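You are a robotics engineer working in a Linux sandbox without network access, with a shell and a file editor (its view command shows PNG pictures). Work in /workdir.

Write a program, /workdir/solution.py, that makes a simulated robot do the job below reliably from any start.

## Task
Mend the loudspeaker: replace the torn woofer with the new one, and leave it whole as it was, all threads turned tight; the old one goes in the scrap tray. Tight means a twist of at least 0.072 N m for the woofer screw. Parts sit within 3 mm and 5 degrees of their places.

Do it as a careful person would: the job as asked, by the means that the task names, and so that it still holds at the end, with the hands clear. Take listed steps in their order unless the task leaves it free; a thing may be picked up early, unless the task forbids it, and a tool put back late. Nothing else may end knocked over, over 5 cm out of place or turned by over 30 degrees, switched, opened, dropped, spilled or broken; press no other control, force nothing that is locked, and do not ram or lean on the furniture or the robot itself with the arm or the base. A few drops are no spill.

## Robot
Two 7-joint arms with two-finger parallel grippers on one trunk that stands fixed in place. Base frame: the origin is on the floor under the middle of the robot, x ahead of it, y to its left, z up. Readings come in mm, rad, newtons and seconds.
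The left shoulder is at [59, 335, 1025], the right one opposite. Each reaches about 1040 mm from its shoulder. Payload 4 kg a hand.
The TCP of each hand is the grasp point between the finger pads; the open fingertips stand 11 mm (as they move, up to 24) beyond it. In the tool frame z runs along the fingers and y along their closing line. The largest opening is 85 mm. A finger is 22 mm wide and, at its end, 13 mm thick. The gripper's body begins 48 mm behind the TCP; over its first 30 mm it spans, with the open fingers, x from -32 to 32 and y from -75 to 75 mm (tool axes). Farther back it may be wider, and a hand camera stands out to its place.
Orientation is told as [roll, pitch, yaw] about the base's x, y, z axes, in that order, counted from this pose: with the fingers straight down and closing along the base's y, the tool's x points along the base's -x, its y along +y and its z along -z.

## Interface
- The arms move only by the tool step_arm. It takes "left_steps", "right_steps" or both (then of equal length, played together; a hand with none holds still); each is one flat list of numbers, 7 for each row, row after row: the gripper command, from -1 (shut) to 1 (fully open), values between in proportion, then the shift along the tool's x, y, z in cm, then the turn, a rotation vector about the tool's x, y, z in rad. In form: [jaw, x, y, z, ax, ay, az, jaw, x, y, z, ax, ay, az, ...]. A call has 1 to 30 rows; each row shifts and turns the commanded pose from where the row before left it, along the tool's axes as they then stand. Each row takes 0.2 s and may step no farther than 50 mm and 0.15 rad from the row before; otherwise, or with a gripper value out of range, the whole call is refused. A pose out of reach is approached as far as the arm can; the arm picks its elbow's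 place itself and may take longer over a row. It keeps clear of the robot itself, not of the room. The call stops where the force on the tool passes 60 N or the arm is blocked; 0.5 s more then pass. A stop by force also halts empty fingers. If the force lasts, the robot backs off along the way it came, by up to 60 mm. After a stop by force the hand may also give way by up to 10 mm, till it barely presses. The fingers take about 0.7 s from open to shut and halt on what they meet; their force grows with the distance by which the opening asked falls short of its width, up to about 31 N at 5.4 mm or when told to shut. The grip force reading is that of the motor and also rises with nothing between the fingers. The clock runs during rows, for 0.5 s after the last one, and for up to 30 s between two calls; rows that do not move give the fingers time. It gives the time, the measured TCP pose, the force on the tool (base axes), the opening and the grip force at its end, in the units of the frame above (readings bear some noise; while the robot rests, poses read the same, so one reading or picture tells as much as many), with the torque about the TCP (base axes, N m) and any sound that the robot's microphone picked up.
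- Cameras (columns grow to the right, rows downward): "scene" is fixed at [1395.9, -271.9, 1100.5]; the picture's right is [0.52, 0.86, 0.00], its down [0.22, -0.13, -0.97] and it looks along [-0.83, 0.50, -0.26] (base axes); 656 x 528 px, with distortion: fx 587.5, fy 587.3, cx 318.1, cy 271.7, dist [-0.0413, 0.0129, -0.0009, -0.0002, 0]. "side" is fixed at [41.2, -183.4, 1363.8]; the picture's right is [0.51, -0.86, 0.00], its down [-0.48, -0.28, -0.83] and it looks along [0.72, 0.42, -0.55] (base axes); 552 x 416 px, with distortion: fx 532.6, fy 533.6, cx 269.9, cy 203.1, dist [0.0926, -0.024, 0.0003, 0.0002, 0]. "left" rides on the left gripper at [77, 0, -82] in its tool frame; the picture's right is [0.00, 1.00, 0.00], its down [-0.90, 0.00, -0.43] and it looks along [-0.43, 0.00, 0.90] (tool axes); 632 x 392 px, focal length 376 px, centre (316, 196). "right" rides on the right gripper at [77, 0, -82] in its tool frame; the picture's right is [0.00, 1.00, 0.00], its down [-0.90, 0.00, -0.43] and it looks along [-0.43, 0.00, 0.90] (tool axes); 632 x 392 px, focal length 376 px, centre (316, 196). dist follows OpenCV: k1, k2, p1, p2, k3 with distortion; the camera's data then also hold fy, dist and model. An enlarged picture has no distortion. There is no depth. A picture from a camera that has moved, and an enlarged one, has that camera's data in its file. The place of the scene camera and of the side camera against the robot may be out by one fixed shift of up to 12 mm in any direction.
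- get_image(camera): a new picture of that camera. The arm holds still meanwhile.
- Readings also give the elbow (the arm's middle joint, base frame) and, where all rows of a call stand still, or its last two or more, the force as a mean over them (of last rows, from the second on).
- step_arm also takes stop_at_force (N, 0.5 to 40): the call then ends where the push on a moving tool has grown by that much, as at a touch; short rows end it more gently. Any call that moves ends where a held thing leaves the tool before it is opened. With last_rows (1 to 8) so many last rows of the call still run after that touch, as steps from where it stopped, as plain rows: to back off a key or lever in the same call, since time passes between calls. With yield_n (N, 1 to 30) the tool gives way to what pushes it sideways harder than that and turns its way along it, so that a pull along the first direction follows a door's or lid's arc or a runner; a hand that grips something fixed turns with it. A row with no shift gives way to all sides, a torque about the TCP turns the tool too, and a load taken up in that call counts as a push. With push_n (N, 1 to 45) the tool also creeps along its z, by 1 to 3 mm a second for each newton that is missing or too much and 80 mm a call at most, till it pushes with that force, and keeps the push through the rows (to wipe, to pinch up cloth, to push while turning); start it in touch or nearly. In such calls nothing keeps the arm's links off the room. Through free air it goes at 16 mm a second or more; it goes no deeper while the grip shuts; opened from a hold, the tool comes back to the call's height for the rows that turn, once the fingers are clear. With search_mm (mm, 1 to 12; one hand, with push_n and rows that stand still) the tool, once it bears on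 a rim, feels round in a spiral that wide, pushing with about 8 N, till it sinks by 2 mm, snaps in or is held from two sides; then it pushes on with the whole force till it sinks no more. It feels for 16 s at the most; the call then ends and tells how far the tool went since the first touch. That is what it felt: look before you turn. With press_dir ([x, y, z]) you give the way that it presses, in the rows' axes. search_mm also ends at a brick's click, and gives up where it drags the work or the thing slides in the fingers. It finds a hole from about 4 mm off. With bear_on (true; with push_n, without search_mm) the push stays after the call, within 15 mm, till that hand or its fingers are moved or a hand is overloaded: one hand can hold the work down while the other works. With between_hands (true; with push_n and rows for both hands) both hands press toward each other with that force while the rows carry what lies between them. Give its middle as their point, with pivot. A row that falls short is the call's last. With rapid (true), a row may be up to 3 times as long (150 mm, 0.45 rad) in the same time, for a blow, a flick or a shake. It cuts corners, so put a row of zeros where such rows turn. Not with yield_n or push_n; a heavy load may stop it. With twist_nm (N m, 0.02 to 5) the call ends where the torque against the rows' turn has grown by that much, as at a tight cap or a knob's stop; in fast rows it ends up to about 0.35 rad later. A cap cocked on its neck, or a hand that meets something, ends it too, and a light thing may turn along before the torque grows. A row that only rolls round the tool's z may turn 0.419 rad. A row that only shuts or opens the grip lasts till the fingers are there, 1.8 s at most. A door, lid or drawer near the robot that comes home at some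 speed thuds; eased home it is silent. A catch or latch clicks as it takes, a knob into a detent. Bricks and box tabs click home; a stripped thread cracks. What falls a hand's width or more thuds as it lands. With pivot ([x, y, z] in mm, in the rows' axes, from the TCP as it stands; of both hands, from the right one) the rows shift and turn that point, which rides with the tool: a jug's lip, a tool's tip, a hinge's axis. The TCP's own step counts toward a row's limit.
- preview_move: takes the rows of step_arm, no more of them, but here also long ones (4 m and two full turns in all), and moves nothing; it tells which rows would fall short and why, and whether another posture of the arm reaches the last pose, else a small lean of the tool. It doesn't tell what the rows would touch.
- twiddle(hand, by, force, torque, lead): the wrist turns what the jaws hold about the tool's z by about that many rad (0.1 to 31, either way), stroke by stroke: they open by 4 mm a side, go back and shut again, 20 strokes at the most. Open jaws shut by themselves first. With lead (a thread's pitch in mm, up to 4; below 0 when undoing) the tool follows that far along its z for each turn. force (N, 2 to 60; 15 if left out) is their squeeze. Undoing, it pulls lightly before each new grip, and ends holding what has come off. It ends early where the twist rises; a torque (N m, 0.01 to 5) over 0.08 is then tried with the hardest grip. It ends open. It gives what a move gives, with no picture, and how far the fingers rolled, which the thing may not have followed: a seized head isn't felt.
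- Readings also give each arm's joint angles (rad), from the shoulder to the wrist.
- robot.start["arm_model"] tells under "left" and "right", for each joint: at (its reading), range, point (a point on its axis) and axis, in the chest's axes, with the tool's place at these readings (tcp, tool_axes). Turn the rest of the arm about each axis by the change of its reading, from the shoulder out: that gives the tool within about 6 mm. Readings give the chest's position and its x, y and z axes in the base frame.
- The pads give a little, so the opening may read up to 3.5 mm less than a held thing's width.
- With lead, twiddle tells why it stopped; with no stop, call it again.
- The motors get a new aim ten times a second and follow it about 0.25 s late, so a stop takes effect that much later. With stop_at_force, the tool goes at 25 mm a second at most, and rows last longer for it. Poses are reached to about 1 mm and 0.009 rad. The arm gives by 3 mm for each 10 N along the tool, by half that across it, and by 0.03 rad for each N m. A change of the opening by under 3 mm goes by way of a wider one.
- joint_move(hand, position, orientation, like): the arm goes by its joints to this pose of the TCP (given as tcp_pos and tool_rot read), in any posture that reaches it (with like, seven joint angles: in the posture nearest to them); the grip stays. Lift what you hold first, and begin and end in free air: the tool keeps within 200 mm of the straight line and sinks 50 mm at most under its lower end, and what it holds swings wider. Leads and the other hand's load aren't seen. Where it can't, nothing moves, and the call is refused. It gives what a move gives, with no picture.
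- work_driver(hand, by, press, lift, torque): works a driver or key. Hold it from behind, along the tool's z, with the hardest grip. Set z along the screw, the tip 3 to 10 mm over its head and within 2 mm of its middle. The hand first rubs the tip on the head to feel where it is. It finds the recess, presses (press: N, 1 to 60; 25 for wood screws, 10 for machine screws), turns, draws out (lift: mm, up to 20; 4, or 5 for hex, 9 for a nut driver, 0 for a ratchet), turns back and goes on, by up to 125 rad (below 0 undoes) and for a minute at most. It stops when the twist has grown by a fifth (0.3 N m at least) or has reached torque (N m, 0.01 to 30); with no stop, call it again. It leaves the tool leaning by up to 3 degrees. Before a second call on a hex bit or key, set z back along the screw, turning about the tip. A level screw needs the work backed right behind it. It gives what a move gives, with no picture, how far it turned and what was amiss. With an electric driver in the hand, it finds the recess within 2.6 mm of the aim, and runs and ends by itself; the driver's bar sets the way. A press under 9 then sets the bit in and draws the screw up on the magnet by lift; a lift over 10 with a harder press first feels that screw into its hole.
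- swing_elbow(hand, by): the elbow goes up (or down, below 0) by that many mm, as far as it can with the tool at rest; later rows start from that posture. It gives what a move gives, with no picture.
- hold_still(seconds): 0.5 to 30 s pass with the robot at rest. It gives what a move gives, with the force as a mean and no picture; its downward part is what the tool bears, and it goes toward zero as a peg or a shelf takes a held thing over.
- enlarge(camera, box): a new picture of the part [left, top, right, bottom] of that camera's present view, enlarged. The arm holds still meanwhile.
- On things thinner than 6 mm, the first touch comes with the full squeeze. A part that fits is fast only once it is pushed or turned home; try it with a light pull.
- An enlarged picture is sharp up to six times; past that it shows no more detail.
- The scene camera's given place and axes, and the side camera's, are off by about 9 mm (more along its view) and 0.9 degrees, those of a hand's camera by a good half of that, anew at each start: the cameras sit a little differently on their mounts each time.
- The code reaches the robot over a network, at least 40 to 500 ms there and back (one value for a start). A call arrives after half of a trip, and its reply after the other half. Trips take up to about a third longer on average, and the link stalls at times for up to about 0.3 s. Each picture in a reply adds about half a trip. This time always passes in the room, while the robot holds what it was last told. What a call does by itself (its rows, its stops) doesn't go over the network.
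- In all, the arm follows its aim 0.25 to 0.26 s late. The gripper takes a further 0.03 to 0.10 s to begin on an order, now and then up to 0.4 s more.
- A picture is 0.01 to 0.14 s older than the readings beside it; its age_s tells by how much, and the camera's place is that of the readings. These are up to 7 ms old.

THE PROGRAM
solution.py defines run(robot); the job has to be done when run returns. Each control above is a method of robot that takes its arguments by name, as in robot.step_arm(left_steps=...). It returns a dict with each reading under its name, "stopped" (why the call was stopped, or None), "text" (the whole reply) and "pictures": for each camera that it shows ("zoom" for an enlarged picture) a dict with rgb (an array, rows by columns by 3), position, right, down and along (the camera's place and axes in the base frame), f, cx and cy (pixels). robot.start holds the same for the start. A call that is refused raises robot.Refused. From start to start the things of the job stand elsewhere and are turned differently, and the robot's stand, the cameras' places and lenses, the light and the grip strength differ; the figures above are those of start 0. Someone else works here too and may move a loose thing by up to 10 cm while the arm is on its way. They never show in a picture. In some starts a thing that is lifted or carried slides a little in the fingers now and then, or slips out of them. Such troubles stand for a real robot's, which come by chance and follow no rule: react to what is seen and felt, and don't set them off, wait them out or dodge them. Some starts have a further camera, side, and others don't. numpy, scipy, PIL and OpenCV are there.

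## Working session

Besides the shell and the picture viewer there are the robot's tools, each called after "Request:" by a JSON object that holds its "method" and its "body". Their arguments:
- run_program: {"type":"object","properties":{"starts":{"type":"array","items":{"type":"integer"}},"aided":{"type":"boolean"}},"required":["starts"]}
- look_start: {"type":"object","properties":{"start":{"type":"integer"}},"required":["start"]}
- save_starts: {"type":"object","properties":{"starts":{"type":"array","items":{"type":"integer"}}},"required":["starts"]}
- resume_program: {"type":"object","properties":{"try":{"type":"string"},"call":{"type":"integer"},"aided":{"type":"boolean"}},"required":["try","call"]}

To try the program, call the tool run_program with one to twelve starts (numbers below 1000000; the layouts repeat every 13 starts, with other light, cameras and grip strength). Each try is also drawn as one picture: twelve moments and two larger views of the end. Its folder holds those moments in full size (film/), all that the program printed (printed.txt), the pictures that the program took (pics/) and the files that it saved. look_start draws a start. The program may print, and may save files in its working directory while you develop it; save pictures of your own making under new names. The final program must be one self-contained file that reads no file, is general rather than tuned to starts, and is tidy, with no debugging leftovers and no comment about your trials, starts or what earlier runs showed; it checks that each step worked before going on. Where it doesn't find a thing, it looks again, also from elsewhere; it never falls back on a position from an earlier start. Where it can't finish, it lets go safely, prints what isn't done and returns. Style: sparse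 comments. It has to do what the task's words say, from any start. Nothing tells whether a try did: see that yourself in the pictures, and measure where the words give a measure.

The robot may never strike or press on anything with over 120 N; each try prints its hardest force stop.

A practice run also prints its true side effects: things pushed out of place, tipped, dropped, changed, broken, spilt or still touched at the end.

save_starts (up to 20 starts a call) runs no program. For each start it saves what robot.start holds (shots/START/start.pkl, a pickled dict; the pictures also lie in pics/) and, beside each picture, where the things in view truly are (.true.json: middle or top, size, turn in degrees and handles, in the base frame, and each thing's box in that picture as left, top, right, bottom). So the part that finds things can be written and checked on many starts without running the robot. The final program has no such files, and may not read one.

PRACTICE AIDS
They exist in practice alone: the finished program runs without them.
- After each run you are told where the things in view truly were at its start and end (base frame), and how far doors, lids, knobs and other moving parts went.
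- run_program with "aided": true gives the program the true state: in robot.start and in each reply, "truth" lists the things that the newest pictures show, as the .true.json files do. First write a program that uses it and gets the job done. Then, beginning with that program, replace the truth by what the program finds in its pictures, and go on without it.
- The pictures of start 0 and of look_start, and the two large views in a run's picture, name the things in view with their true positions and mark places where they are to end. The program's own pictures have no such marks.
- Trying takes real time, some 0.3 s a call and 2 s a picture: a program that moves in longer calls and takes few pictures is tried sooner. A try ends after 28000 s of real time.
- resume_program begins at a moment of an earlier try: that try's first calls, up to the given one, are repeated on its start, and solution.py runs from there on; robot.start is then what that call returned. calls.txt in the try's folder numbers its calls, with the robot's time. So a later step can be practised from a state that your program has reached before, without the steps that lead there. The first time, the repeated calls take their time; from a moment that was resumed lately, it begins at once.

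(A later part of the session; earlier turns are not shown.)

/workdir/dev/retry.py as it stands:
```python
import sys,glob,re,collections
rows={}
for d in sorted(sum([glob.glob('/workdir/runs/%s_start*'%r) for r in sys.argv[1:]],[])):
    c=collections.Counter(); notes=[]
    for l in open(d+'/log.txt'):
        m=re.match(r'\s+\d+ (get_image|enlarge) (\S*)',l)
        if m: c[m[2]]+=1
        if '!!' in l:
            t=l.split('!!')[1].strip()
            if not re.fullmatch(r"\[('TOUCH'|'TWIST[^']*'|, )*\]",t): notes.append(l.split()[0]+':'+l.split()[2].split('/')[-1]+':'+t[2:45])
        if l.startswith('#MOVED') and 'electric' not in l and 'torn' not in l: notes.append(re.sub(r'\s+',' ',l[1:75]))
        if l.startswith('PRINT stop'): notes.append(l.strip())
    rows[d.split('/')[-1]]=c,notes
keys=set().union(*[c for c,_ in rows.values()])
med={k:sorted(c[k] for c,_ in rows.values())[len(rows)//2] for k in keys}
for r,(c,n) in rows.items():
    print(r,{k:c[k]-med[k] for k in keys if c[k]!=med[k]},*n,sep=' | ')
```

Request:
{"method": "run_program", "body": {"starts": [125,126,127,128,129,130,131,132,133,134,135,136]}}

```text
start 125: the program ran to its end; ended at 684 s after 421 calls; force stops 0; side effects: none; picture: runs/045_start125/film.png
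truly, at the start (base frame, mm): spare loudspeaker middle [634.0, 77.0, 806.0], turned -10.0 degrees; new woofer middle [408.0, 4.0, 773.0], turned 174.0 degrees; woofer screw middle [583.0, 5.0, 867.0], turned -10.0 degrees; woofer screw middle [596.0, 82.0, 867.0], turned -10.0 degrees; woofer screw middle [660.0, -8.0, 867.0], turned -10.0 degrees; woofer screw middle [673.0, 69.0, 867.0], turned -10.0 degrees; torn woofer middle [628.0, 37.0, 853.0], turned -10.0 degrees; scrap tray top [835.0, 25.0, 744.0], turned 0.0 degrees; electric cross screwdriver middle [376.0, 206.0, 899.0], turned 26.0 degrees; cross screwdriver middle [451.0, 242.0, 841.0], turned 26.0 degrees; way bar (green end pushed in: it drives in; red: o middle [374.0, 210.0, 848.0], slid to -5.0 (shut -5.0, open 5.0); electric cross screwdriver shaft middle [376.0, 205.0, 795.0], turned to -0.0 degrees (shut 0.0, open 360.0); tool block middle [414.0, 224.0, 775.0], turned 26.0 degrees; leaflet middle [759.0, 353.0, 873.0], turned -8.0 degrees; screw stand middle [816.0, 147.0, 746.0], turned 4.0 degrees
truly, at the end (base frame, mm): spare loudspeaker middle [633.0, 77.0, 806.0], turned -10.0 degrees; new woofer middle [627.0, 37.0, 853.0], turned 170.0 degrees; woofer screw middle [581.0, 6.0, 867.0], turned -44.0 degrees; woofer screw middle [595.0, 83.0, 867.0], turned -20.0 degrees; woofer screw middle [658.0, -8.0, 867.0], turned -67.0 degrees; woofer screw middle [672.0, 69.0, 867.0], turned -57.0 degrees; torn woofer middle [820.0, 30.0, 777.0], turned -6.0 degrees; scrap tray top [835.0, 25.0, 744.0], turned 0.0 degrees; electric cross screwdriver middle [378.0, 207.0, 899.0], turned 27.0 degrees; way bar (green end pushed in: it drives in; red: o middle [376.0, 211.0, 848.0], slid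 to -5.0 (shut -5.0, open 5.0); cross screwdriver middle [452.0, 243.0, 841.0], turned 26.0 degrees; electric cross screwdriver shaft middle [378.0, 206.0, 795.0], turned to 7159.1 degrees (shut 0.0, open 360.0); tool block middle [416.0, 224.0, 775.0], turned 26.0 degrees
truly, parts that move: way bar (green end pushed in: it drives in; red: o slides from -5 (shut) to 5 (open) mm: -5 at the start, -5 to 5 on the way, -5 at the end; electric cross screwdriver shaft turns from 0 (shut) to 360 (open) degrees: -0 at the start, -0.1 to 16284.8 on the way, 7159.1 at the end
done: the new woofer is in, its screws are tight and the torn one is in the scrap tray

start 126: the program ran to its end; ended at 692 s after 377 calls; force stops 0; side effects: none; picture: runs/045_start126/film.png
truly, at the start (base frame, mm): spare loudspeaker middle [640.0, 227.0, 806.0], turned -5.0 degrees; new woofer middle [401.0, 87.0, 773.0], turned 69.0 degrees; woofer screw middle [594.0, 152.0, 867.0], turned -5.0 degrees; woofer screw middle [601.0, 229.0, 867.0], turned -5.0 degrees; woofer screw middle [672.0, 145.0, 867.0], turned -5.0 degrees; woofer screw middle [679.0, 222.0, 867.0], turned -5.0 degrees; torn woofer middle [637.0, 187.0, 853.0], turned -5.0 degrees; scrap tray top [835.0, 125.0, 744.0], turned 0.0 degrees; electric cross screwdriver middle [345.0, 206.0, 899.0], turned -1.0 degrees; cross screwdriver middle [429.0, 204.0, 841.0], turned -1.0 degrees; way bar (green end pushed in: it drives in; red: o middle [345.0, 211.0, 848.0], slid to -5.0 (shut -5.0, open 5.0); electric cross screwdriver shaft middle [345.0, 205.0, 795.0], turned to -0.0 degrees (shut 0.0, open 360.0); tool block middle [388.0, 204.0, 775.0], turned -1.0 degrees; leaflet middle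 [672.0, 508.0, 873.0], turned 11.0 degrees
truly, at the end (base frame, mm): spare loudspeaker middle [640.0, 227.0, 806.0], turned -5.0 degrees; new woofer middle [636.0, 187.0, 853.0], turned 85.0 degrees; woofer screw middle [593.0, 152.0, 867.0], turned 80.0 degrees; woofer screw middle [601.0, 229.0, 867.0], turned -130.0 degrees; woofer screw middle [671.0, 144.0, 867.0], turned 47.0 degrees; woofer screw middle [678.0, 222.0, 867.0], turned -64.0 degrees; torn woofer middle [817.0, 131.0, 777.0], turned -5.0 degrees; scrap tray top [835.0, 125.0, 744.0], turned 0.0 degrees; electric cross screwdriver middle [347.0, 208.0, 899.0], turned 0.0 degrees; way bar (green end pushed in: it drives in; red: o middle [346.0, 212.0, 848.0], slid to -5.0 (shut -5.0, open 5.0); cross screwdriver middle [429.0, 205.0, 841.0], turned -1.0 degrees; electric cross screwdriver shaft middle [346.0, 206.0, 795.0], turned to 8080.7 degrees (shut 0.0, open 360.0); tool block middle [388.0, 205.0, 775.0], turned -1.0 degrees
truly, parts that move: way bar (green end pushed in: it drives in; red: o slides from -5 (shut) to 5 (open) mm: -5 at the start, -5 to 5 on the way, -5 at the end; electric cross screwdriver shaft turns from 0 (shut) to 360 (open) degrees: -0 at the start, -0.1 to 17173.4 on the way, 8080.7 at the end
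done: the new woofer is in, its screws are tight and the torn one is in the scrap tray

start 127: the program ran to its end; ended at 666 s after 413 calls; force stops 0; side effects: none; picture: runs/045_start127/film.png
truly, at the start (base frame, mm): spare loudspeaker middle [634.0, 25.0, 806.0], turned 10.0 degrees; new woofer middle [376.0, -28.0, 773.0], turned -70.0 degrees; woofer screw middle [610.0, -60.0, 867.0], turned 10.0 degrees; woofer screw middle [596.0, 17.0, 867.0], turned 10.0 degrees; woofer screw middle [687.0, -46.0, 867.0], turned 10.0 degrees; woofer screw middle [673.0, 31.0, 867.0], turned 10.0 degrees; torn woofer middle [641.0, -15.0, 853.0], turned 10.0 degrees; scrap tray top [835.0, -25.0, 744.0], turned 0.0 degrees; electric cross screwdriver middle [379.0, 178.0, 899.0], turned -16.0 degrees; cross screwdriver middle [459.0, 154.0, 841.0], turned -16.0 degrees; tool block middle [419.0, 166.0, 775.0], turned -16.0 degrees
truly, at the end (base frame, mm): spare loudspeaker middle [634.0, 24.0, 806.0], turned 10.0 degrees; new woofer middle [640.0, -16.0, 853.0], turned -80.0 degrees; woofer screw middle [609.0, -60.0, 867.0], turned -90.0 degrees; woofer screw middle [685.0, -47.0, 867.0], turned -13.0 degrees; woofer screw middle [672.0, 30.0, 867.0], turned -30.0 degrees; torn woofer middle [820.0, -19.0, 777.0], turned 17.0 degrees; scrap tray top [835.0, -25.0, 744.0], turned 0.0 degrees; electric cross screwdriver middle [381.0, 180.0, 899.0], turned -16.0 degrees; way bar (green end pushed in: it drives in; red: o middle [381.0, 184.0, 848.0], slid to -5.0 (shut -5.0, open 5.0); cross screwdriver middle [459.0, 157.0, 841.0], turned -16.0 degrees; electric cross screwdriver shaft middle [379.0, 180.0, 795.0], turned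 to 7490.0 degrees (shut 0.0, open 360.0); tool block middle [419.0, 167.0, 775.0], turned -16.0 degrees
truly, parts that move: way bar (green end pushed in: it drives in; red: o slides from -5 (shut) to 5 (open) mm: -5 at the start, -5 to 5 on the way, -5 at the end; electric cross screwdriver shaft turns from 0 (shut) to 360 (open) degrees: -0 at the start, -0.1 to 16834.6 on the way, 7490 at the end
done: the new woofer is in, its screws are tight and the torn one is in the scrap tray

start 128: the program ran to its end; ended at 810 s after 406 calls; force stops 0; side effects: none; picture: runs/045_start128/film.png
truly, at the start (base frame, mm): spare loudspeaker middle [646.0, 46.0, 806.0], turned 6.0 degrees; new woofer middle [379.0, -31.0, 773.0], turned 40.0 degrees; woofer screw middle [615.0, -37.0, 867.0], turned 6.0 degrees; woofer screw middle [607.0, 41.0, 867.0], turned 6.0 degrees; woofer screw middle [693.0, -28.0, 867.0], turned 6.0 degrees; woofer screw middle [685.0, 49.0, 867.0], turned 6.0 degrees; torn woofer middle [650.0, 6.0, 853.0], turned 6.0 degrees; scrap tray top [835.0, 25.0, 744.0], turned 0.0 degrees; cross screwdriver middle [426.0, 144.0, 841.0], turned 25.0 degrees; electric cross screwdriver middle [350.0, 110.0, 899.0], turned 25.0 degrees; way bar (green end pushed in: it drives in; red: o middle [348.0, 114.0, 848.0], slid to -5.0 (shut -5.0, open 5.0); tool block middle [389.0, 127.0, 775.0], turned 25.0 degrees; electric cross screwdriver shaft middle [351.0, 109.0, 795.0], turned to -0.0 degrees (shut 0.0, open 360.0); leaflet middle [728.0, 390.0, 873.0], turned -18.0 degrees
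truly, at the end (base frame, mm): spare loudspeaker middle [644.0, 46.0, 806.0], turned 5.0 degrees; new woofer middle [648.0, 6.0, 853.0], turned 6.0 degrees; woofer screw middle [613.0, -37.0, 867.0], turned -34.0 degrees; woofer screw middle [606.0, 41.0, 867.0], turned -156.0 degrees; woofer screw middle [691.0, -29.0, 867.0], turned 161.0 degrees; woofer screw middle [683.0, 48.0, 867.0], turned -53.0 degrees; torn woofer middle [819.0, 30.0, 777.0], turned 14.0 degrees; scrap tray top [835.0, 25.0, 744.0], turned 0.0 degrees; electric cross screwdriver middle [351.0, 110.0, 899.0], turned 25.0 degrees; way bar (green end pushed in: it drives in; red: o middle [349.0, 115.0, 848.0], slid to -5.0 (shut -5.0, open 5.0); cross screwdriver middle [426.0, 145.0, 841.0], turned 25.0 degrees; electric cross screwdriver shaft middle [351.0, 110.0, 795.0], turned to 8880.6 degrees (shut 0.0, open 360.0); tool block middle [389.0, 127.0, 775.0], turned 25.0 degrees
truly, parts that move: way bar (green end pushed in: it drives in; red: o slides from -5 (shut) to 5 (open) mm: -5 at the start, -5 to 5 on the way, -5 at the end; electric cross screwdriver shaft turns from 0 (shut) to 360 (open) degrees: -0 at the start, -0 to 18125.5 on the way, 8880.6 at the end
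done: the new woofer is in, its screws are tight and the torn one is in the scrap tray

start 129: the program ran to its end; ended at 815 s after 404 calls; force stops 0; side effects: none; picture: runs/045_start129/film.png
truly, at the start (base frame, mm): spare loudspeaker middle [646.0, 226.0, 806.0], turned -5.0 degrees; new woofer middle [409.0, 104.0, 773.0], turned -173.0 degrees; woofer screw middle [600.0, 150.0, 867.0], turned -5.0 degrees; woofer screw middle [607.0, 228.0, 867.0], turned -5.0 degrees; woofer screw middle [677.0, 143.0, 867.0], turned -5.0 degrees; woofer screw middle [684.0, 221.0, 867.0], turned -5.0 degrees; torn woofer middle [642.0, 186.0, 853.0], turned -5.0 degrees; scrap tray top [835.0, 125.0, 744.0], turned 0.0 degrees; electric cross screwdriver middle [353.0, 263.0, 899.0], turned 15.0 degrees; cross screwdriver middle [434.0, 284.0, 841.0], turned 15.0 degrees; way bar (green end pushed in: it drives in; red: o middle [352.0, 268.0, 848.0], slid to -5.0 (shut -5.0, open 5.0); electric cross screwdriver shaft middle [353.0, 262.0, 795.0], turned to -0.0 degrees (shut 0.0, open 360.0); tool block middle [394.0, 273.0, 775.0], turned 15.0 degrees; leaflet middle [770.0, 472.0, 873.0], turned -3.0 degrees
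truly, at the end (base frame, mm): spare loudspeaker middle [644.0, 225.0, 806.0], turned -6.0 degrees; new woofer middle [640.0, 186.0, 853.0], turned 174.0 degrees; woofer screw middle [598.0, 151.0, 867.0], turned -143.0 degrees; woofer screw middle [606.0, 228.0, 867.0], turned -46.0 degrees; woofer screw middle [676.0, 143.0, 867.0], turned 158.0 degrees; woofer screw middle [683.0, 221.0, 867.0], turned -89.0 degrees; torn woofer middle [819.0, 127.0, 777.0], turned -2.0 degrees; scrap tray top [835.0, 125.0, 744.0], turned 0.0 degrees; electric cross screwdriver middle [355.0, 264.0, 899.0], turned 15.0 degrees; way bar (green end pushed in: it drives in; red: o middle [353.0, 268.0, 848.0], slid to -5.0 (shut -5.0, open 5.0); cross screwdriver middle [435.0, 285.0, 841.0], turned 15.0 degrees; electric cross screwdriver shaft middle [353.0, 263.0, 795.0], turned to 9297.8 degrees (shut 0.0, open 360.0); tool block middle [394.0, 274.0, 775.0], turned 15.0 degrees
truly, parts that move: way bar (green end pushed in: it drives in; red: o slides from -5 (shut) to 5 (open) mm: -5 at the start, -5 to 5 on the way, -5 at the end; electric cross screwdriver shaft turns from 0 (shut) to 360 (open) degrees: -0 at the start, -0 to 18480.9 on the way, 9297.8 at the end
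done: the new woofer is in, its screws are tight and the torn one is in the scrap tray

start 130: the program ran to its end; ended at 643 s after 392 calls; force stops 0; side effects: none; picture: runs/045_start130/film.png
truly, at the start (base frame, mm): spare loudspeaker middle [666.0, 184.0, 806.0], turned 2.0 degrees; new woofer middle [462.0, 99.0, 773.0], turned -99.0 degrees; woofer screw middle [630.0, 104.0, 867.0], turned 2.0 degrees; woofer screw middle [627.0, 182.0, 867.0], turned 2.0 degrees; woofer screw middle [708.0, 106.0, 867.0], turned 2.0 degrees; woofer screw middle [705.0, 184.0, 867.0], turned 2.0 degrees; torn woofer middle [667.0, 144.0, 853.0], turned 2.0 degrees; scrap tray top [885.0, 125.0, 744.0], turned 0.0 degrees; electric cross screwdriver middle [426.0, 289.0, 899.0], turned -8.0 degrees; way bar (green end pushed in: it drives in; red: o middle [427.0, 293.0, 848.0], slid to -5.0 (shut -5.0, open 5.0); cross screwdriver middle [509.0, 276.0, 841.0], turned -8.0 degrees; tool block middle [468.0, 282.0, 775.0], turned -8.0 degrees
truly, at the end (base frame, mm): spare loudspeaker middle [665.0, 184.0, 806.0], turned 2.0 degrees; new woofer middle [666.0, 144.0, 853.0], turned -89.0 degrees; woofer screw middle [628.0, 104.0, 867.0], turned -59.0 degrees; woofer screw middle [626.0, 182.0, 867.0], turned 102.0 degrees; woofer screw middle [706.0, 106.0, 867.0], turned -176.0 degrees; woofer screw middle [704.0, 184.0, 867.0], turned -43.0 degrees; torn woofer middle [868.0, 130.0, 777.0], turned 4.0 degrees; scrap tray top [885.0, 125.0, 744.0], turned 0.0 degrees; electric cross screwdriver middle [428.0, 285.0, 899.0], turned -7.0 degrees; way bar (green end pushed in: it drives in; red: o middle [428.0, 291.0, 849.0],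 slid to -5.0 (shut -5.0, open 5.0); cross screwdriver middle [509.0, 277.0, 841.0], turned -8.0 degrees; electric cross screwdriver shaft middle [426.0, 287.0, 795.0], turned to 7314.1 degrees (shut 0.0, open 360.0); tool block middle [468.0, 282.0, 775.0], turned -8.0 degrees; leaflet middle [777.0, 476.0, 873.0], turned 5.0 degrees
truly, parts that move: way bar (green end pushed in: it drives in; red: o slides from -5 (shut) to 5 (open) mm: -5 at the start, -5 to 5 on the way, -5 at the end; electric cross screwdriver shaft turns from 0 (shut) to 360 (open) degrees: -0 at the start, -0 to 16416.2 on the way, 7314.1 at the end
done: the new woofer is in, its screws are tight and the torn one is in the scrap tray

start 131: the program ran to its end; ended at 722 s after 411 calls; force stops 0; side effects: none; picture: runs/045_start131/film.png
truly, at the start (base frame, mm): spare loudspeaker middle [634.0, 93.0, 806.0], turned 2.0 degrees; new woofer middle [437.0, -4.0, 773.0], turned 90.0 degrees; woofer screw middle [597.0, 13.0, 867.0], turned 2.0 degrees; woofer screw middle [595.0, 91.0, 867.0], turned 2.0 degrees; woofer screw middle [675.0, 15.0, 867.0], turned 2.0 degrees; woofer screw middle [673.0, 93.0, 867.0], turned 2.0 degrees; torn woofer middle [635.0, 53.0, 853.0], turned 2.0 degrees; scrap tray top [835.0, 25.0, 744.0], turned 0.0 degrees; electric cross screwdriver middle [362.0, 232.0, 899.0], turned 5.0 degrees; cross screwdriver middle [445.0, 238.0, 841.0], turned 5.0 degrees; way bar (green end pushed in: it drives in; red: o middle [361.0, 237.0, 848.0], slid to -5.0 (shut -5.0, open 5.0); electric cross screwdriver shaft middle [362.0, 231.0, 795.0], turned to -0.0 degrees (shut 0.0, open 360.0); tool block middle [404.0, 235.0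, 775.0], turned 5.0 degrees
truly, at the end (base frame, mm): spare loudspeaker middle [633.0, 93.0, 806.0], turned 1.0 degrees; new woofer middle [633.0, 53.0, 853.0], turned 91.0 degrees; woofer screw middle [595.0, 13.0, 867.0], turned 162.0 degrees; woofer screw middle [594.0, 91.0, 867.0], turned -96.0 degrees; woofer screw middle [673.0, 15.0, 867.0], turned 24.0 degrees; woofer screw middle [672.0, 93.0, 867.0], turned 161.0 degrees; torn woofer middle [819.0, 30.0, 777.0], turned 6.0 degrees; scrap tray top [835.0, 25.0, 744.0], turned 0.0 degrees; electric cross screwdriver middle [362.0, 232.0, 899.0], turned 5.0 degrees; way bar (green end pushed in: it drives in; red: o middle [362.0, 237.0, 848.0], slid to -5.0 (shut -5.0, open 5.0); cross screwdriver middle [446.0, 238.0, 841.0], turned 5.0 degrees; electric cross screwdriver shaft middle [362.0, 232.0, 795.0], turned to 8264.1 degrees (shut 0.0, open 360.0); tool block middle [404.0, 235.0, 775.0], turned 5.0 degrees
truly, parts that move: way bar (green end pushed in: it drives in; red: o slides from -5 (shut) to 5 (open) mm: -5 at the start, -5 to 5 on the way, -5 at the end; electric cross screwdriver shaft turns from 0 (shut) to 360 (open) degrees: -0 at the start, -0.2 to 17432.4 on the way, 8264.1 at the end
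done: the new woofer is in, its screws are tight and the torn one is in the scrap tray

start 132: the program ran to its end; ended at 703 s after 398 calls; force stops 0; side effects: none; picture: runs/045_start132/film.png
truly, at the start (base frame, mm): spare loudspeaker middle [627.0, 62.0, 806.0], turned 3.0 degrees; new woofer middle [450.0, 13.0, 773.0], turned 150.0 degrees; woofer screw middle [593.0, -19.0, 867.0], turned 3.0 degrees; woofer screw middle [589.0, 58.0, 867.0], turned 3.0 degrees; woofer screw middle [671.0, -15.0, 867.0], turned 3.0 degrees; woofer screw middle [666.0, 63.0, 867.0], turned 3.0 degrees; torn woofer middle [630.0, 22.0, 853.0], turned 3.0 degrees; scrap tray top [835.0, 25.0, 744.0], turned 0.0 degrees; electric cross screwdriver middle [353.0, 166.0, 899.0], turned 34.0 degrees; cross screwdriver middle [423.0, 211.0, 841.0], turned 34.0 degrees; electric cross screwdriver shaft middle [353.0, 165.0, 795.0], turned to -0.0 degrees (shut 0.0, open 360.0); tool block middle [388.0, 188.0, 775.0], turned 34.0 degrees
truly, at the end (base frame, mm): spare loudspeaker middle [626.0, 62.0, 806.0], turned 3.0 degrees; new woofer middle [627.0, 22.0, 853.0], turned -178.0 degrees; torn woofer middle [820.0, 32.0, 777.0], turned 10.0 degrees; scrap tray top [835.0, 25.0, 744.0], turned 0.0 degrees; electric cross screwdriver middle [352.0, 163.0, 899.0], turned 33.0 degrees; way bar (green end pushed in: it drives in; red: o middle [350.0, 168.0, 849.0], slid to -5.0 (shut -5.0, open 5.0); cross screwdriver middle [422.0, 211.0, 841.0], turned 34.0 degrees; electric cross screwdriver shaft middle [353.0, 164.0, 795.0], turned to 7731.8 degrees (shut 0.0, open 360.0); tool block middle [388.0, 188.0, 775.0], turned 34.0 degrees
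truly, parts that move: electric cross screwdriver shaft turns from 0 (shut) to 360 (open) degrees: -0 at the start, -0 to 16780.4 on the way, 7731.8 at the end; way bar (green end pushed in: it drives in; red: o slides from -5 (shut) to 5 (open) mm: -5 at the start, -5 to 5 on the way, -5 at the end
done: the new woofer is in, its screws are tight and the torn one is in the scrap tray

start 133: the program ran to its end; ended at 677 s after 416 calls; force stops 0; side effects: none; picture: runs/045_start133/film.png
truly, at the start (base frame, mm): spare loudspeaker middle [682.0, 142.0, 806.0], turned 0.0 degrees; new woofer middle [503.0, 65.0, 773.0], turned -152.0 degrees; woofer screw middle [643.0, 63.0, 867.0], turned 0.0 degrees; woofer screw middle [643.0, 141.0, 867.0], turned 0.0 degrees; woofer screw middle [721.0, 63.0, 867.0], turned 0.0 degrees; woofer screw middle [721.0, 141.0, 867.0], turned 0.0 degrees; torn woofer middle [682.0, 102.0, 853.0], turned 0.0 degrees; scrap tray top [885.0, 75.0, 744.0], turned 0.0 degrees; electric cross screwdriver middle [439.0, 231.0, 899.0], turned 22.0 degrees; way bar (green end pushed in: it drives in; red: o middle [437.0, 236.0, 848.0], slid to -5.0 (shut -5.0, open 5.0); cross screwdriver middle [517.0, 261.0, 841.0], turned 22.0 degrees; electric cross screwdriver shaft middle [439.0, 231.0, 795.0], turned to -0.0 degrees (shut 0.0, open 360.0); tool block middle [479.0, 246.0, 775.0], turned 22.0 degrees
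truly, at the end (base frame, mm): spare loudspeaker middle [682.0, 142.0, 806.0], turned 0.0 degrees; new woofer middle [683.0, 102.0, 853.0], turned 180.0 degrees; woofer screw middle [643.0, 63.0, 867.0], turned -116.0 degrees; woofer screw middle [643.0, 141.0, 867.0], turned 23.0 degrees; woofer screw middle [721.0, 63.0, 867.0], turned -174.0 degrees; woofer screw middle [721.0, 141.0, 867.0], turned 24.0 degrees; torn woofer middle [868.0, 79.0, 777.0], turned 2.0 degrees; scrap tray top [885.0, 75.0, 744.0], turned 0.0 degrees; electric cross screwdriver middle [439.0, 232.0, 899.0], turned 22.0 degrees; way bar (green end pushed in: it drives in; red: o middle [437.0, 236.0, 848.0], slid to -5.0 (shut -5.0, open 5.0); cross screwdriver middle [517.0, 262.0, 841.0], turned 22.0 degrees; electric cross screwdriver shaft middle [439.0, 231.0, 795.0], turned to 8701.2 degrees (shut 0.0, open 360.0); tool block middle [479.0, 246.0, 775.0], turned 22.0 degrees
truly, parts that move: way bar (green end pushed in: it drives in; red: o slides from -5 (shut) to 5 (open) mm: -5 at the start, -5 to 5 on the way, -5 at the end; electric cross screwdriver shaft turns from 0 (shut) to 360 (open) degrees: -0 at the start, -0 to 17997.5 on the way, 8701.2 at the end
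done: the new woofer is in, its screws are tight and the torn one is in the scrap tray

start 134: the program ran to its end; ended at 826 s after 398 calls; force stops 0; side effects: none; picture: runs/045_start134/film.png
truly, at the start (base frame, mm): spare loudspeaker middle [633.0, 41.0, 806.0], turned -10.0 degrees; new woofer middle [409.0, -37.0, 773.0], turned -136.0 degrees; woofer screw middle [581.0, -30.0, 867.0], turned -10.0 degrees; woofer screw middle [594.0, 47.0, 867.0], turned -10.0 degrees; woofer screw middle [658.0, -43.0, 867.0], turned -10.0 degrees; woofer screw middle [671.0, 34.0, 867.0], turned -10.0 degrees; torn woofer middle [626.0, 2.0, 853.0], turned -10.0 degrees; scrap tray top [835.0, -25.0, 744.0], turned 0.0 degrees; electric cross screwdriver middle [380.0, 166.0, 899.0], turned -2.0 degrees; cross screwdriver middle [463.0, 161.0, 841.0], turned -2.0 degrees; way bar (green end pushed in: it drives in; red: o middle [380.0, 170.0, 848.0], slid to -5.0 (shut -5.0, open 5.0); electric cross screwdriver shaft middle [380.0, 165.0, 795.0], turned to -0.0 degrees (shut 0.0, open 360.0); tool block middle [422.0, 163.0, 775.0], turned -2.0 degrees
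truly, at the end (base frame, mm): spare loudspeaker middle [632.0, 41.0, 806.0], turned -10.0 degrees; new woofer middle [626.0, 2.0, 853.0], turned -100.0 degrees; woofer screw middle [580.0, -30.0, 867.0], turned 21.0 degrees; woofer screw middle [594.0, 47.0, 867.0], turned -81.0 degrees; woofer screw middle [657.0, -43.0, 867.0], turned 168.0 degrees; woofer screw middle [670.0, 34.0, 867.0], turned -3.0 degrees; torn woofer middle [819.0, -17.0, 777.0], turned -5.0 degrees; scrap tray top [835.0, -25.0, 744.0], turned 0.0 degrees; electric cross screwdriver middle [383.0, 165.0, 899.0], turned -1.0 degrees; way bar (green end pushed in: it drives in; red: o middle [381.0, 170.0, 848.0], slid to -5.0 (shut -5.0, open 5.0); cross screwdriver middle [465.0, 162.0, 841.0], turned -2.0 degrees; electric cross screwdriver shaft middle [380.0, 165.0, 795.0], turned to 9386.7 degrees (shut 0.0, open 360.0); tool block middle [422.0, 163.0, 775.0], turned -2.0 degrees
truly, parts that move: way bar (green end pushed in: it drives in; red: o slides from -5 (shut) to 5 (open) mm: -5 at the start, -5 to 5 on the way, -5 at the end; electric cross screwdriver shaft turns from 0 (shut) to 360 (open) degrees: -0 at the start, -0.4 to 18799.1 on the way, 9386.7 at the end
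done: the new woofer is in, its screws are tight and the torn one is in the scrap tray

start 135: the program ran to its end; ended at 1028 s after 646 calls; force stops 0; side effects: none; picture: runs/045_start135/film.png
truly, at the start (base frame, mm): spare loudspeaker middle [567.0, -24.0, 806.0], turned -2.0 degrees; new woofer middle [325.0, -67.0, 773.0], turned -56.0 degrees; woofer screw middle [526.0, -102.0, 867.0], turned -2.0 degrees; woofer screw middle [528.0, -24.0, 867.0], turned -2.0 degrees; woofer screw middle [604.0, -105.0, 867.0], turned -2.0 degrees; woofer screw middle [606.0, -27.0, 867.0], turned -2.0 degrees; torn woofer middle [566.0, -64.0, 853.0], turned -2.0 degrees; scrap tray top [785.0, -75.0, 744.0], turned 0.0 degrees; electric cross screwdriver middle [302.0, 128.0, 899.0], turned -22.0 degrees; cross screwdriver middle [379.0, 96.0, 841.0], turned -22.0 degrees; way bar (green end pushed in: it drives in; red: o middle [304.0, 133.0, 848.0], slid to -5.0 (shut -5.0, open 5.0); electric cross screwdriver shaft middle [302.0, 128.0, 795.0], turned to -0.0 degrees (shut 0.0, open 360.0); tool block middle [341.0, 112.0, 775.0], turned -22.0 degrees; leaflet middle [692.0, 236.0, 873.0], turned -7.0 degrees
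truly, at the end (base frame, mm): spare loudspeaker middle [567.0, -26.0, 806.0], turned -2.0 degrees; new woofer middle [566.0, -66.0, 853.0], turned -92.0 degrees; woofer screw middle [525.0, -103.0, 867.0], turned 155.0 degrees; woofer screw middle [528.0, -25.0, 867.0], turned -44.0 degrees; woofer screw middle [603.0, -106.0, 867.0], turned -98.0 degrees; woofer screw middle [606.0, -28.0, 867.0], turned 134.0 degrees; torn woofer middle [769.0, -67.0, 777.0], turned 7.0 degrees; scrap tray top [785.0, -75.0, 744.0], turned 0.0 degrees; electric cross screwdriver middle [304.0, 127.0, 899.0], turned -22.0 degrees; way bar (green end pushed in: it drives in; red: o middle [305.0, 133.0, 849.0], slid to -5.0 (shut -5.0, open 5.0); cross screwdriver middle [380.0, 96.0, 841.0], turned -23.0 degrees; electric cross screwdriver shaft middle [303.0, 129.0, 795.0], turned to 6903.3 degrees (shut 0.0, open 360.0); tool block middle [342.0, 113.0, 775.0], turned -23.0 degrees
truly, parts that move: way bar (green end pushed in: it drives in; red: o slides from -5 (shut) to 5 (open) mm: -5 at the start, -5 to 5 on the way, -5 at the end; electric cross screwdriver shaft turns from 0 (shut) to 360 (open) degrees: -0 at the start, -0 to 16451.1 on the way, 6903.3 at the end
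done: the new woofer is in, its screws are tight and the torn one is in the scrap tray

start 136: the program ran to its end; ended at 623 s after 385 calls; force stops 0; side effects: none; picture: runs/045_start136/film.png
truly, at the start (base frame, mm): spare loudspeaker middle [639.0, 80.0, 806.0], turned 0.0 degrees; new woofer middle [441.0, 21.0, 773.0], turned -177.0 degrees; woofer screw middle [600.0, 1.0, 867.0], turned 0.0 degrees; woofer screw middle [600.0, 79.0, 867.0], turned 0.0 degrees; woofer screw middle [678.0, 1.0, 867.0], turned 0.0 degrees; woofer screw middle [678.0, 79.0, 867.0], turned 0.0 degrees; torn woofer middle [639.0, 40.0, 853.0], turned 0.0 degrees; scrap tray top [835.0, 25.0, 744.0], turned 0.0 degrees; electric cross screwdriver middle [379.0, 214.0, 899.0], turned -16.0 degrees; cross screwdriver middle [459.0, 191.0, 841.0], turned -16.0 degrees; way bar (green end pushed in: it drives in; red: o middle [380.0, 219.0, 848.0], slid to -5.0 (shut -5.0, open 5.0); electric cross screwdriver shaft middle [378.0, 214.0, 795.0], turned to -0.0 degrees (shut 0.0, open 360.0); tool block middle [419.0, 202.0, 775.0], turned -16.0 degrees; leaflet middle [731.0, 419.0, 873.0], turned -9.0 degrees
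truly, at the end (base frame, mm): spare loudspeaker middle [638.0, 80.0, 806.0], turned -1.0 degrees; new woofer middle [638.0, 40.0, 853.0], turned 179.0 degrees; woofer screw middle [598.0, 2.0, 867.0], turned 160.0 degrees; woofer screw middle [599.0, 80.0, 867.0], turned 49.0 degrees; woofer screw middle [676.0, 1.0, 867.0], turned 131.0 degrees; woofer screw middle [677.0, 79.0, 867.0], turned 54.0 degrees; torn woofer middle [819.0, 34.0, 777.0], turned 5.0 degrees; scrap tray top [835.0, 25.0, 744.0], turned 0.0 degrees; electric cross screwdriver middle [383.0, 215.0, 899.0], turned -15.0 degrees; way bar (green end pushed in: it drives in; red: o middle [383.0, 220.0, 848.0], slid to -5.0 (shut -5.0, open 5.0); cross screwdriver middle [461.0, 192.0, 841.0], turned -16.0 degrees; electric cross screwdriver shaft middle [381.0, 215.0, 795.0], turned to 7004.9 degrees (shut 0.0, open 360.0); tool block middle [421.0, 203.0, 775.0], turned -16.0 degrees
truly, parts that move: way bar (green end pushed in: it drives in; red: o slides from -5 (shut) to 5 (open) mm: -5 at the start, -5 to 5 on the way, -5 at the end; electric cross screwdriver shaft turns from 0 (shut) to 360 (open) degrees: -0 at the start, -0 to 16152.9 on the way, 7004.9 at the end
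done: the new woofer is in, its screws are tight and the torn one is in the scrap tray
```

```bash
cd /workdir && python dev/retry.py 045 | cut -c1-600; ls runs | tail -15; wc -l src/*.py
```

```text
045_start125 | {'scrap_old_woofer/find_cabinet': 1, 'scrap_old_woofer/find_woofer/scan': 1, 'scrap_old_woofer': 1, 'scrap_old_woofer/lift_woofer': 1} | 86:dock_driver:the left tool went since the first touch: [ | 185:carry:stopped in row 5 (left hand): the held thin | 348:set_way:heard: click'] | 409:set_way:heard: click']
045_start126 | {'fit_new_woofer/lift_woofer': 1} | 80:dock_driver:the left tool went since the first touch: [ | 306:set_way:heard: click'] | 365:set_way:heard: click']
045_start127 | {} | 341:set_way:heard: click'] | 401:set_way:heard: click']
045_start128 | {} | 86:dock_driver:the left tool went since the first touch: [ | 335:set_way:heard: click'] | 394:set_way:heard: click']
045_start129 | {'tighten/seat_bit': 1} | 87:dock_driver:the left tool went since the first touch: [ | 327:set_way:heard: click'] | 392:set_way:heard: click']
045_start130 | {} | 318:set_way:heard: click'] | 380:set_way:heard: click']
045_start131 | {} | 86:dock_driver:the left tool went since the first touch: [ | 338:set_way:heard: click'] | 399:set_way:heard: click']
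045_start132 | {} | 328:set_way:heard: click'] | 386:set_way:heard: click']
045_start133 | {'undo/seat_bit': 2, 'tighten/seat_bit': 2} | 331:set_way:heard: click'] | 404:set_way:heard: click']
045_start134 | {} | 85:dock_driver:the left tool went since the first touch: [ | 329:set_way:heard: click'] | 386:set_way:heard: click']
045_start135 | {'fit_new_woofer/find_woofer/scan': 1, 'fit_new_woofer/lift_woofer': 1, 'undo/seat_bit': 1, 'fit_new_woofer/seat_woofer': 3, 'fit_new_woofer/find_cabinet': 2} | 574:set_way:heard: click'] | 626:dock_driver:the left tool went since the first touch: [ | 634:set_way:heard: click']
045_start136 | {} | 87:dock_driver:the left tool went since the first touch: [ | 312:set_way:heard: click'] | 373:set_way:heard: click']
044_start213
044_start214
044_start215
045_start125
045_start126
045_start127
045_start128
045_start129
045_start130
045_start131
045_start132
045_start133
045_start134
045_start135
045_start136
   98 src/a_geo.py
  190 src/b_vis.py
  129 src/c_arm.py
  723 src/d_job.py
 1140 total
```

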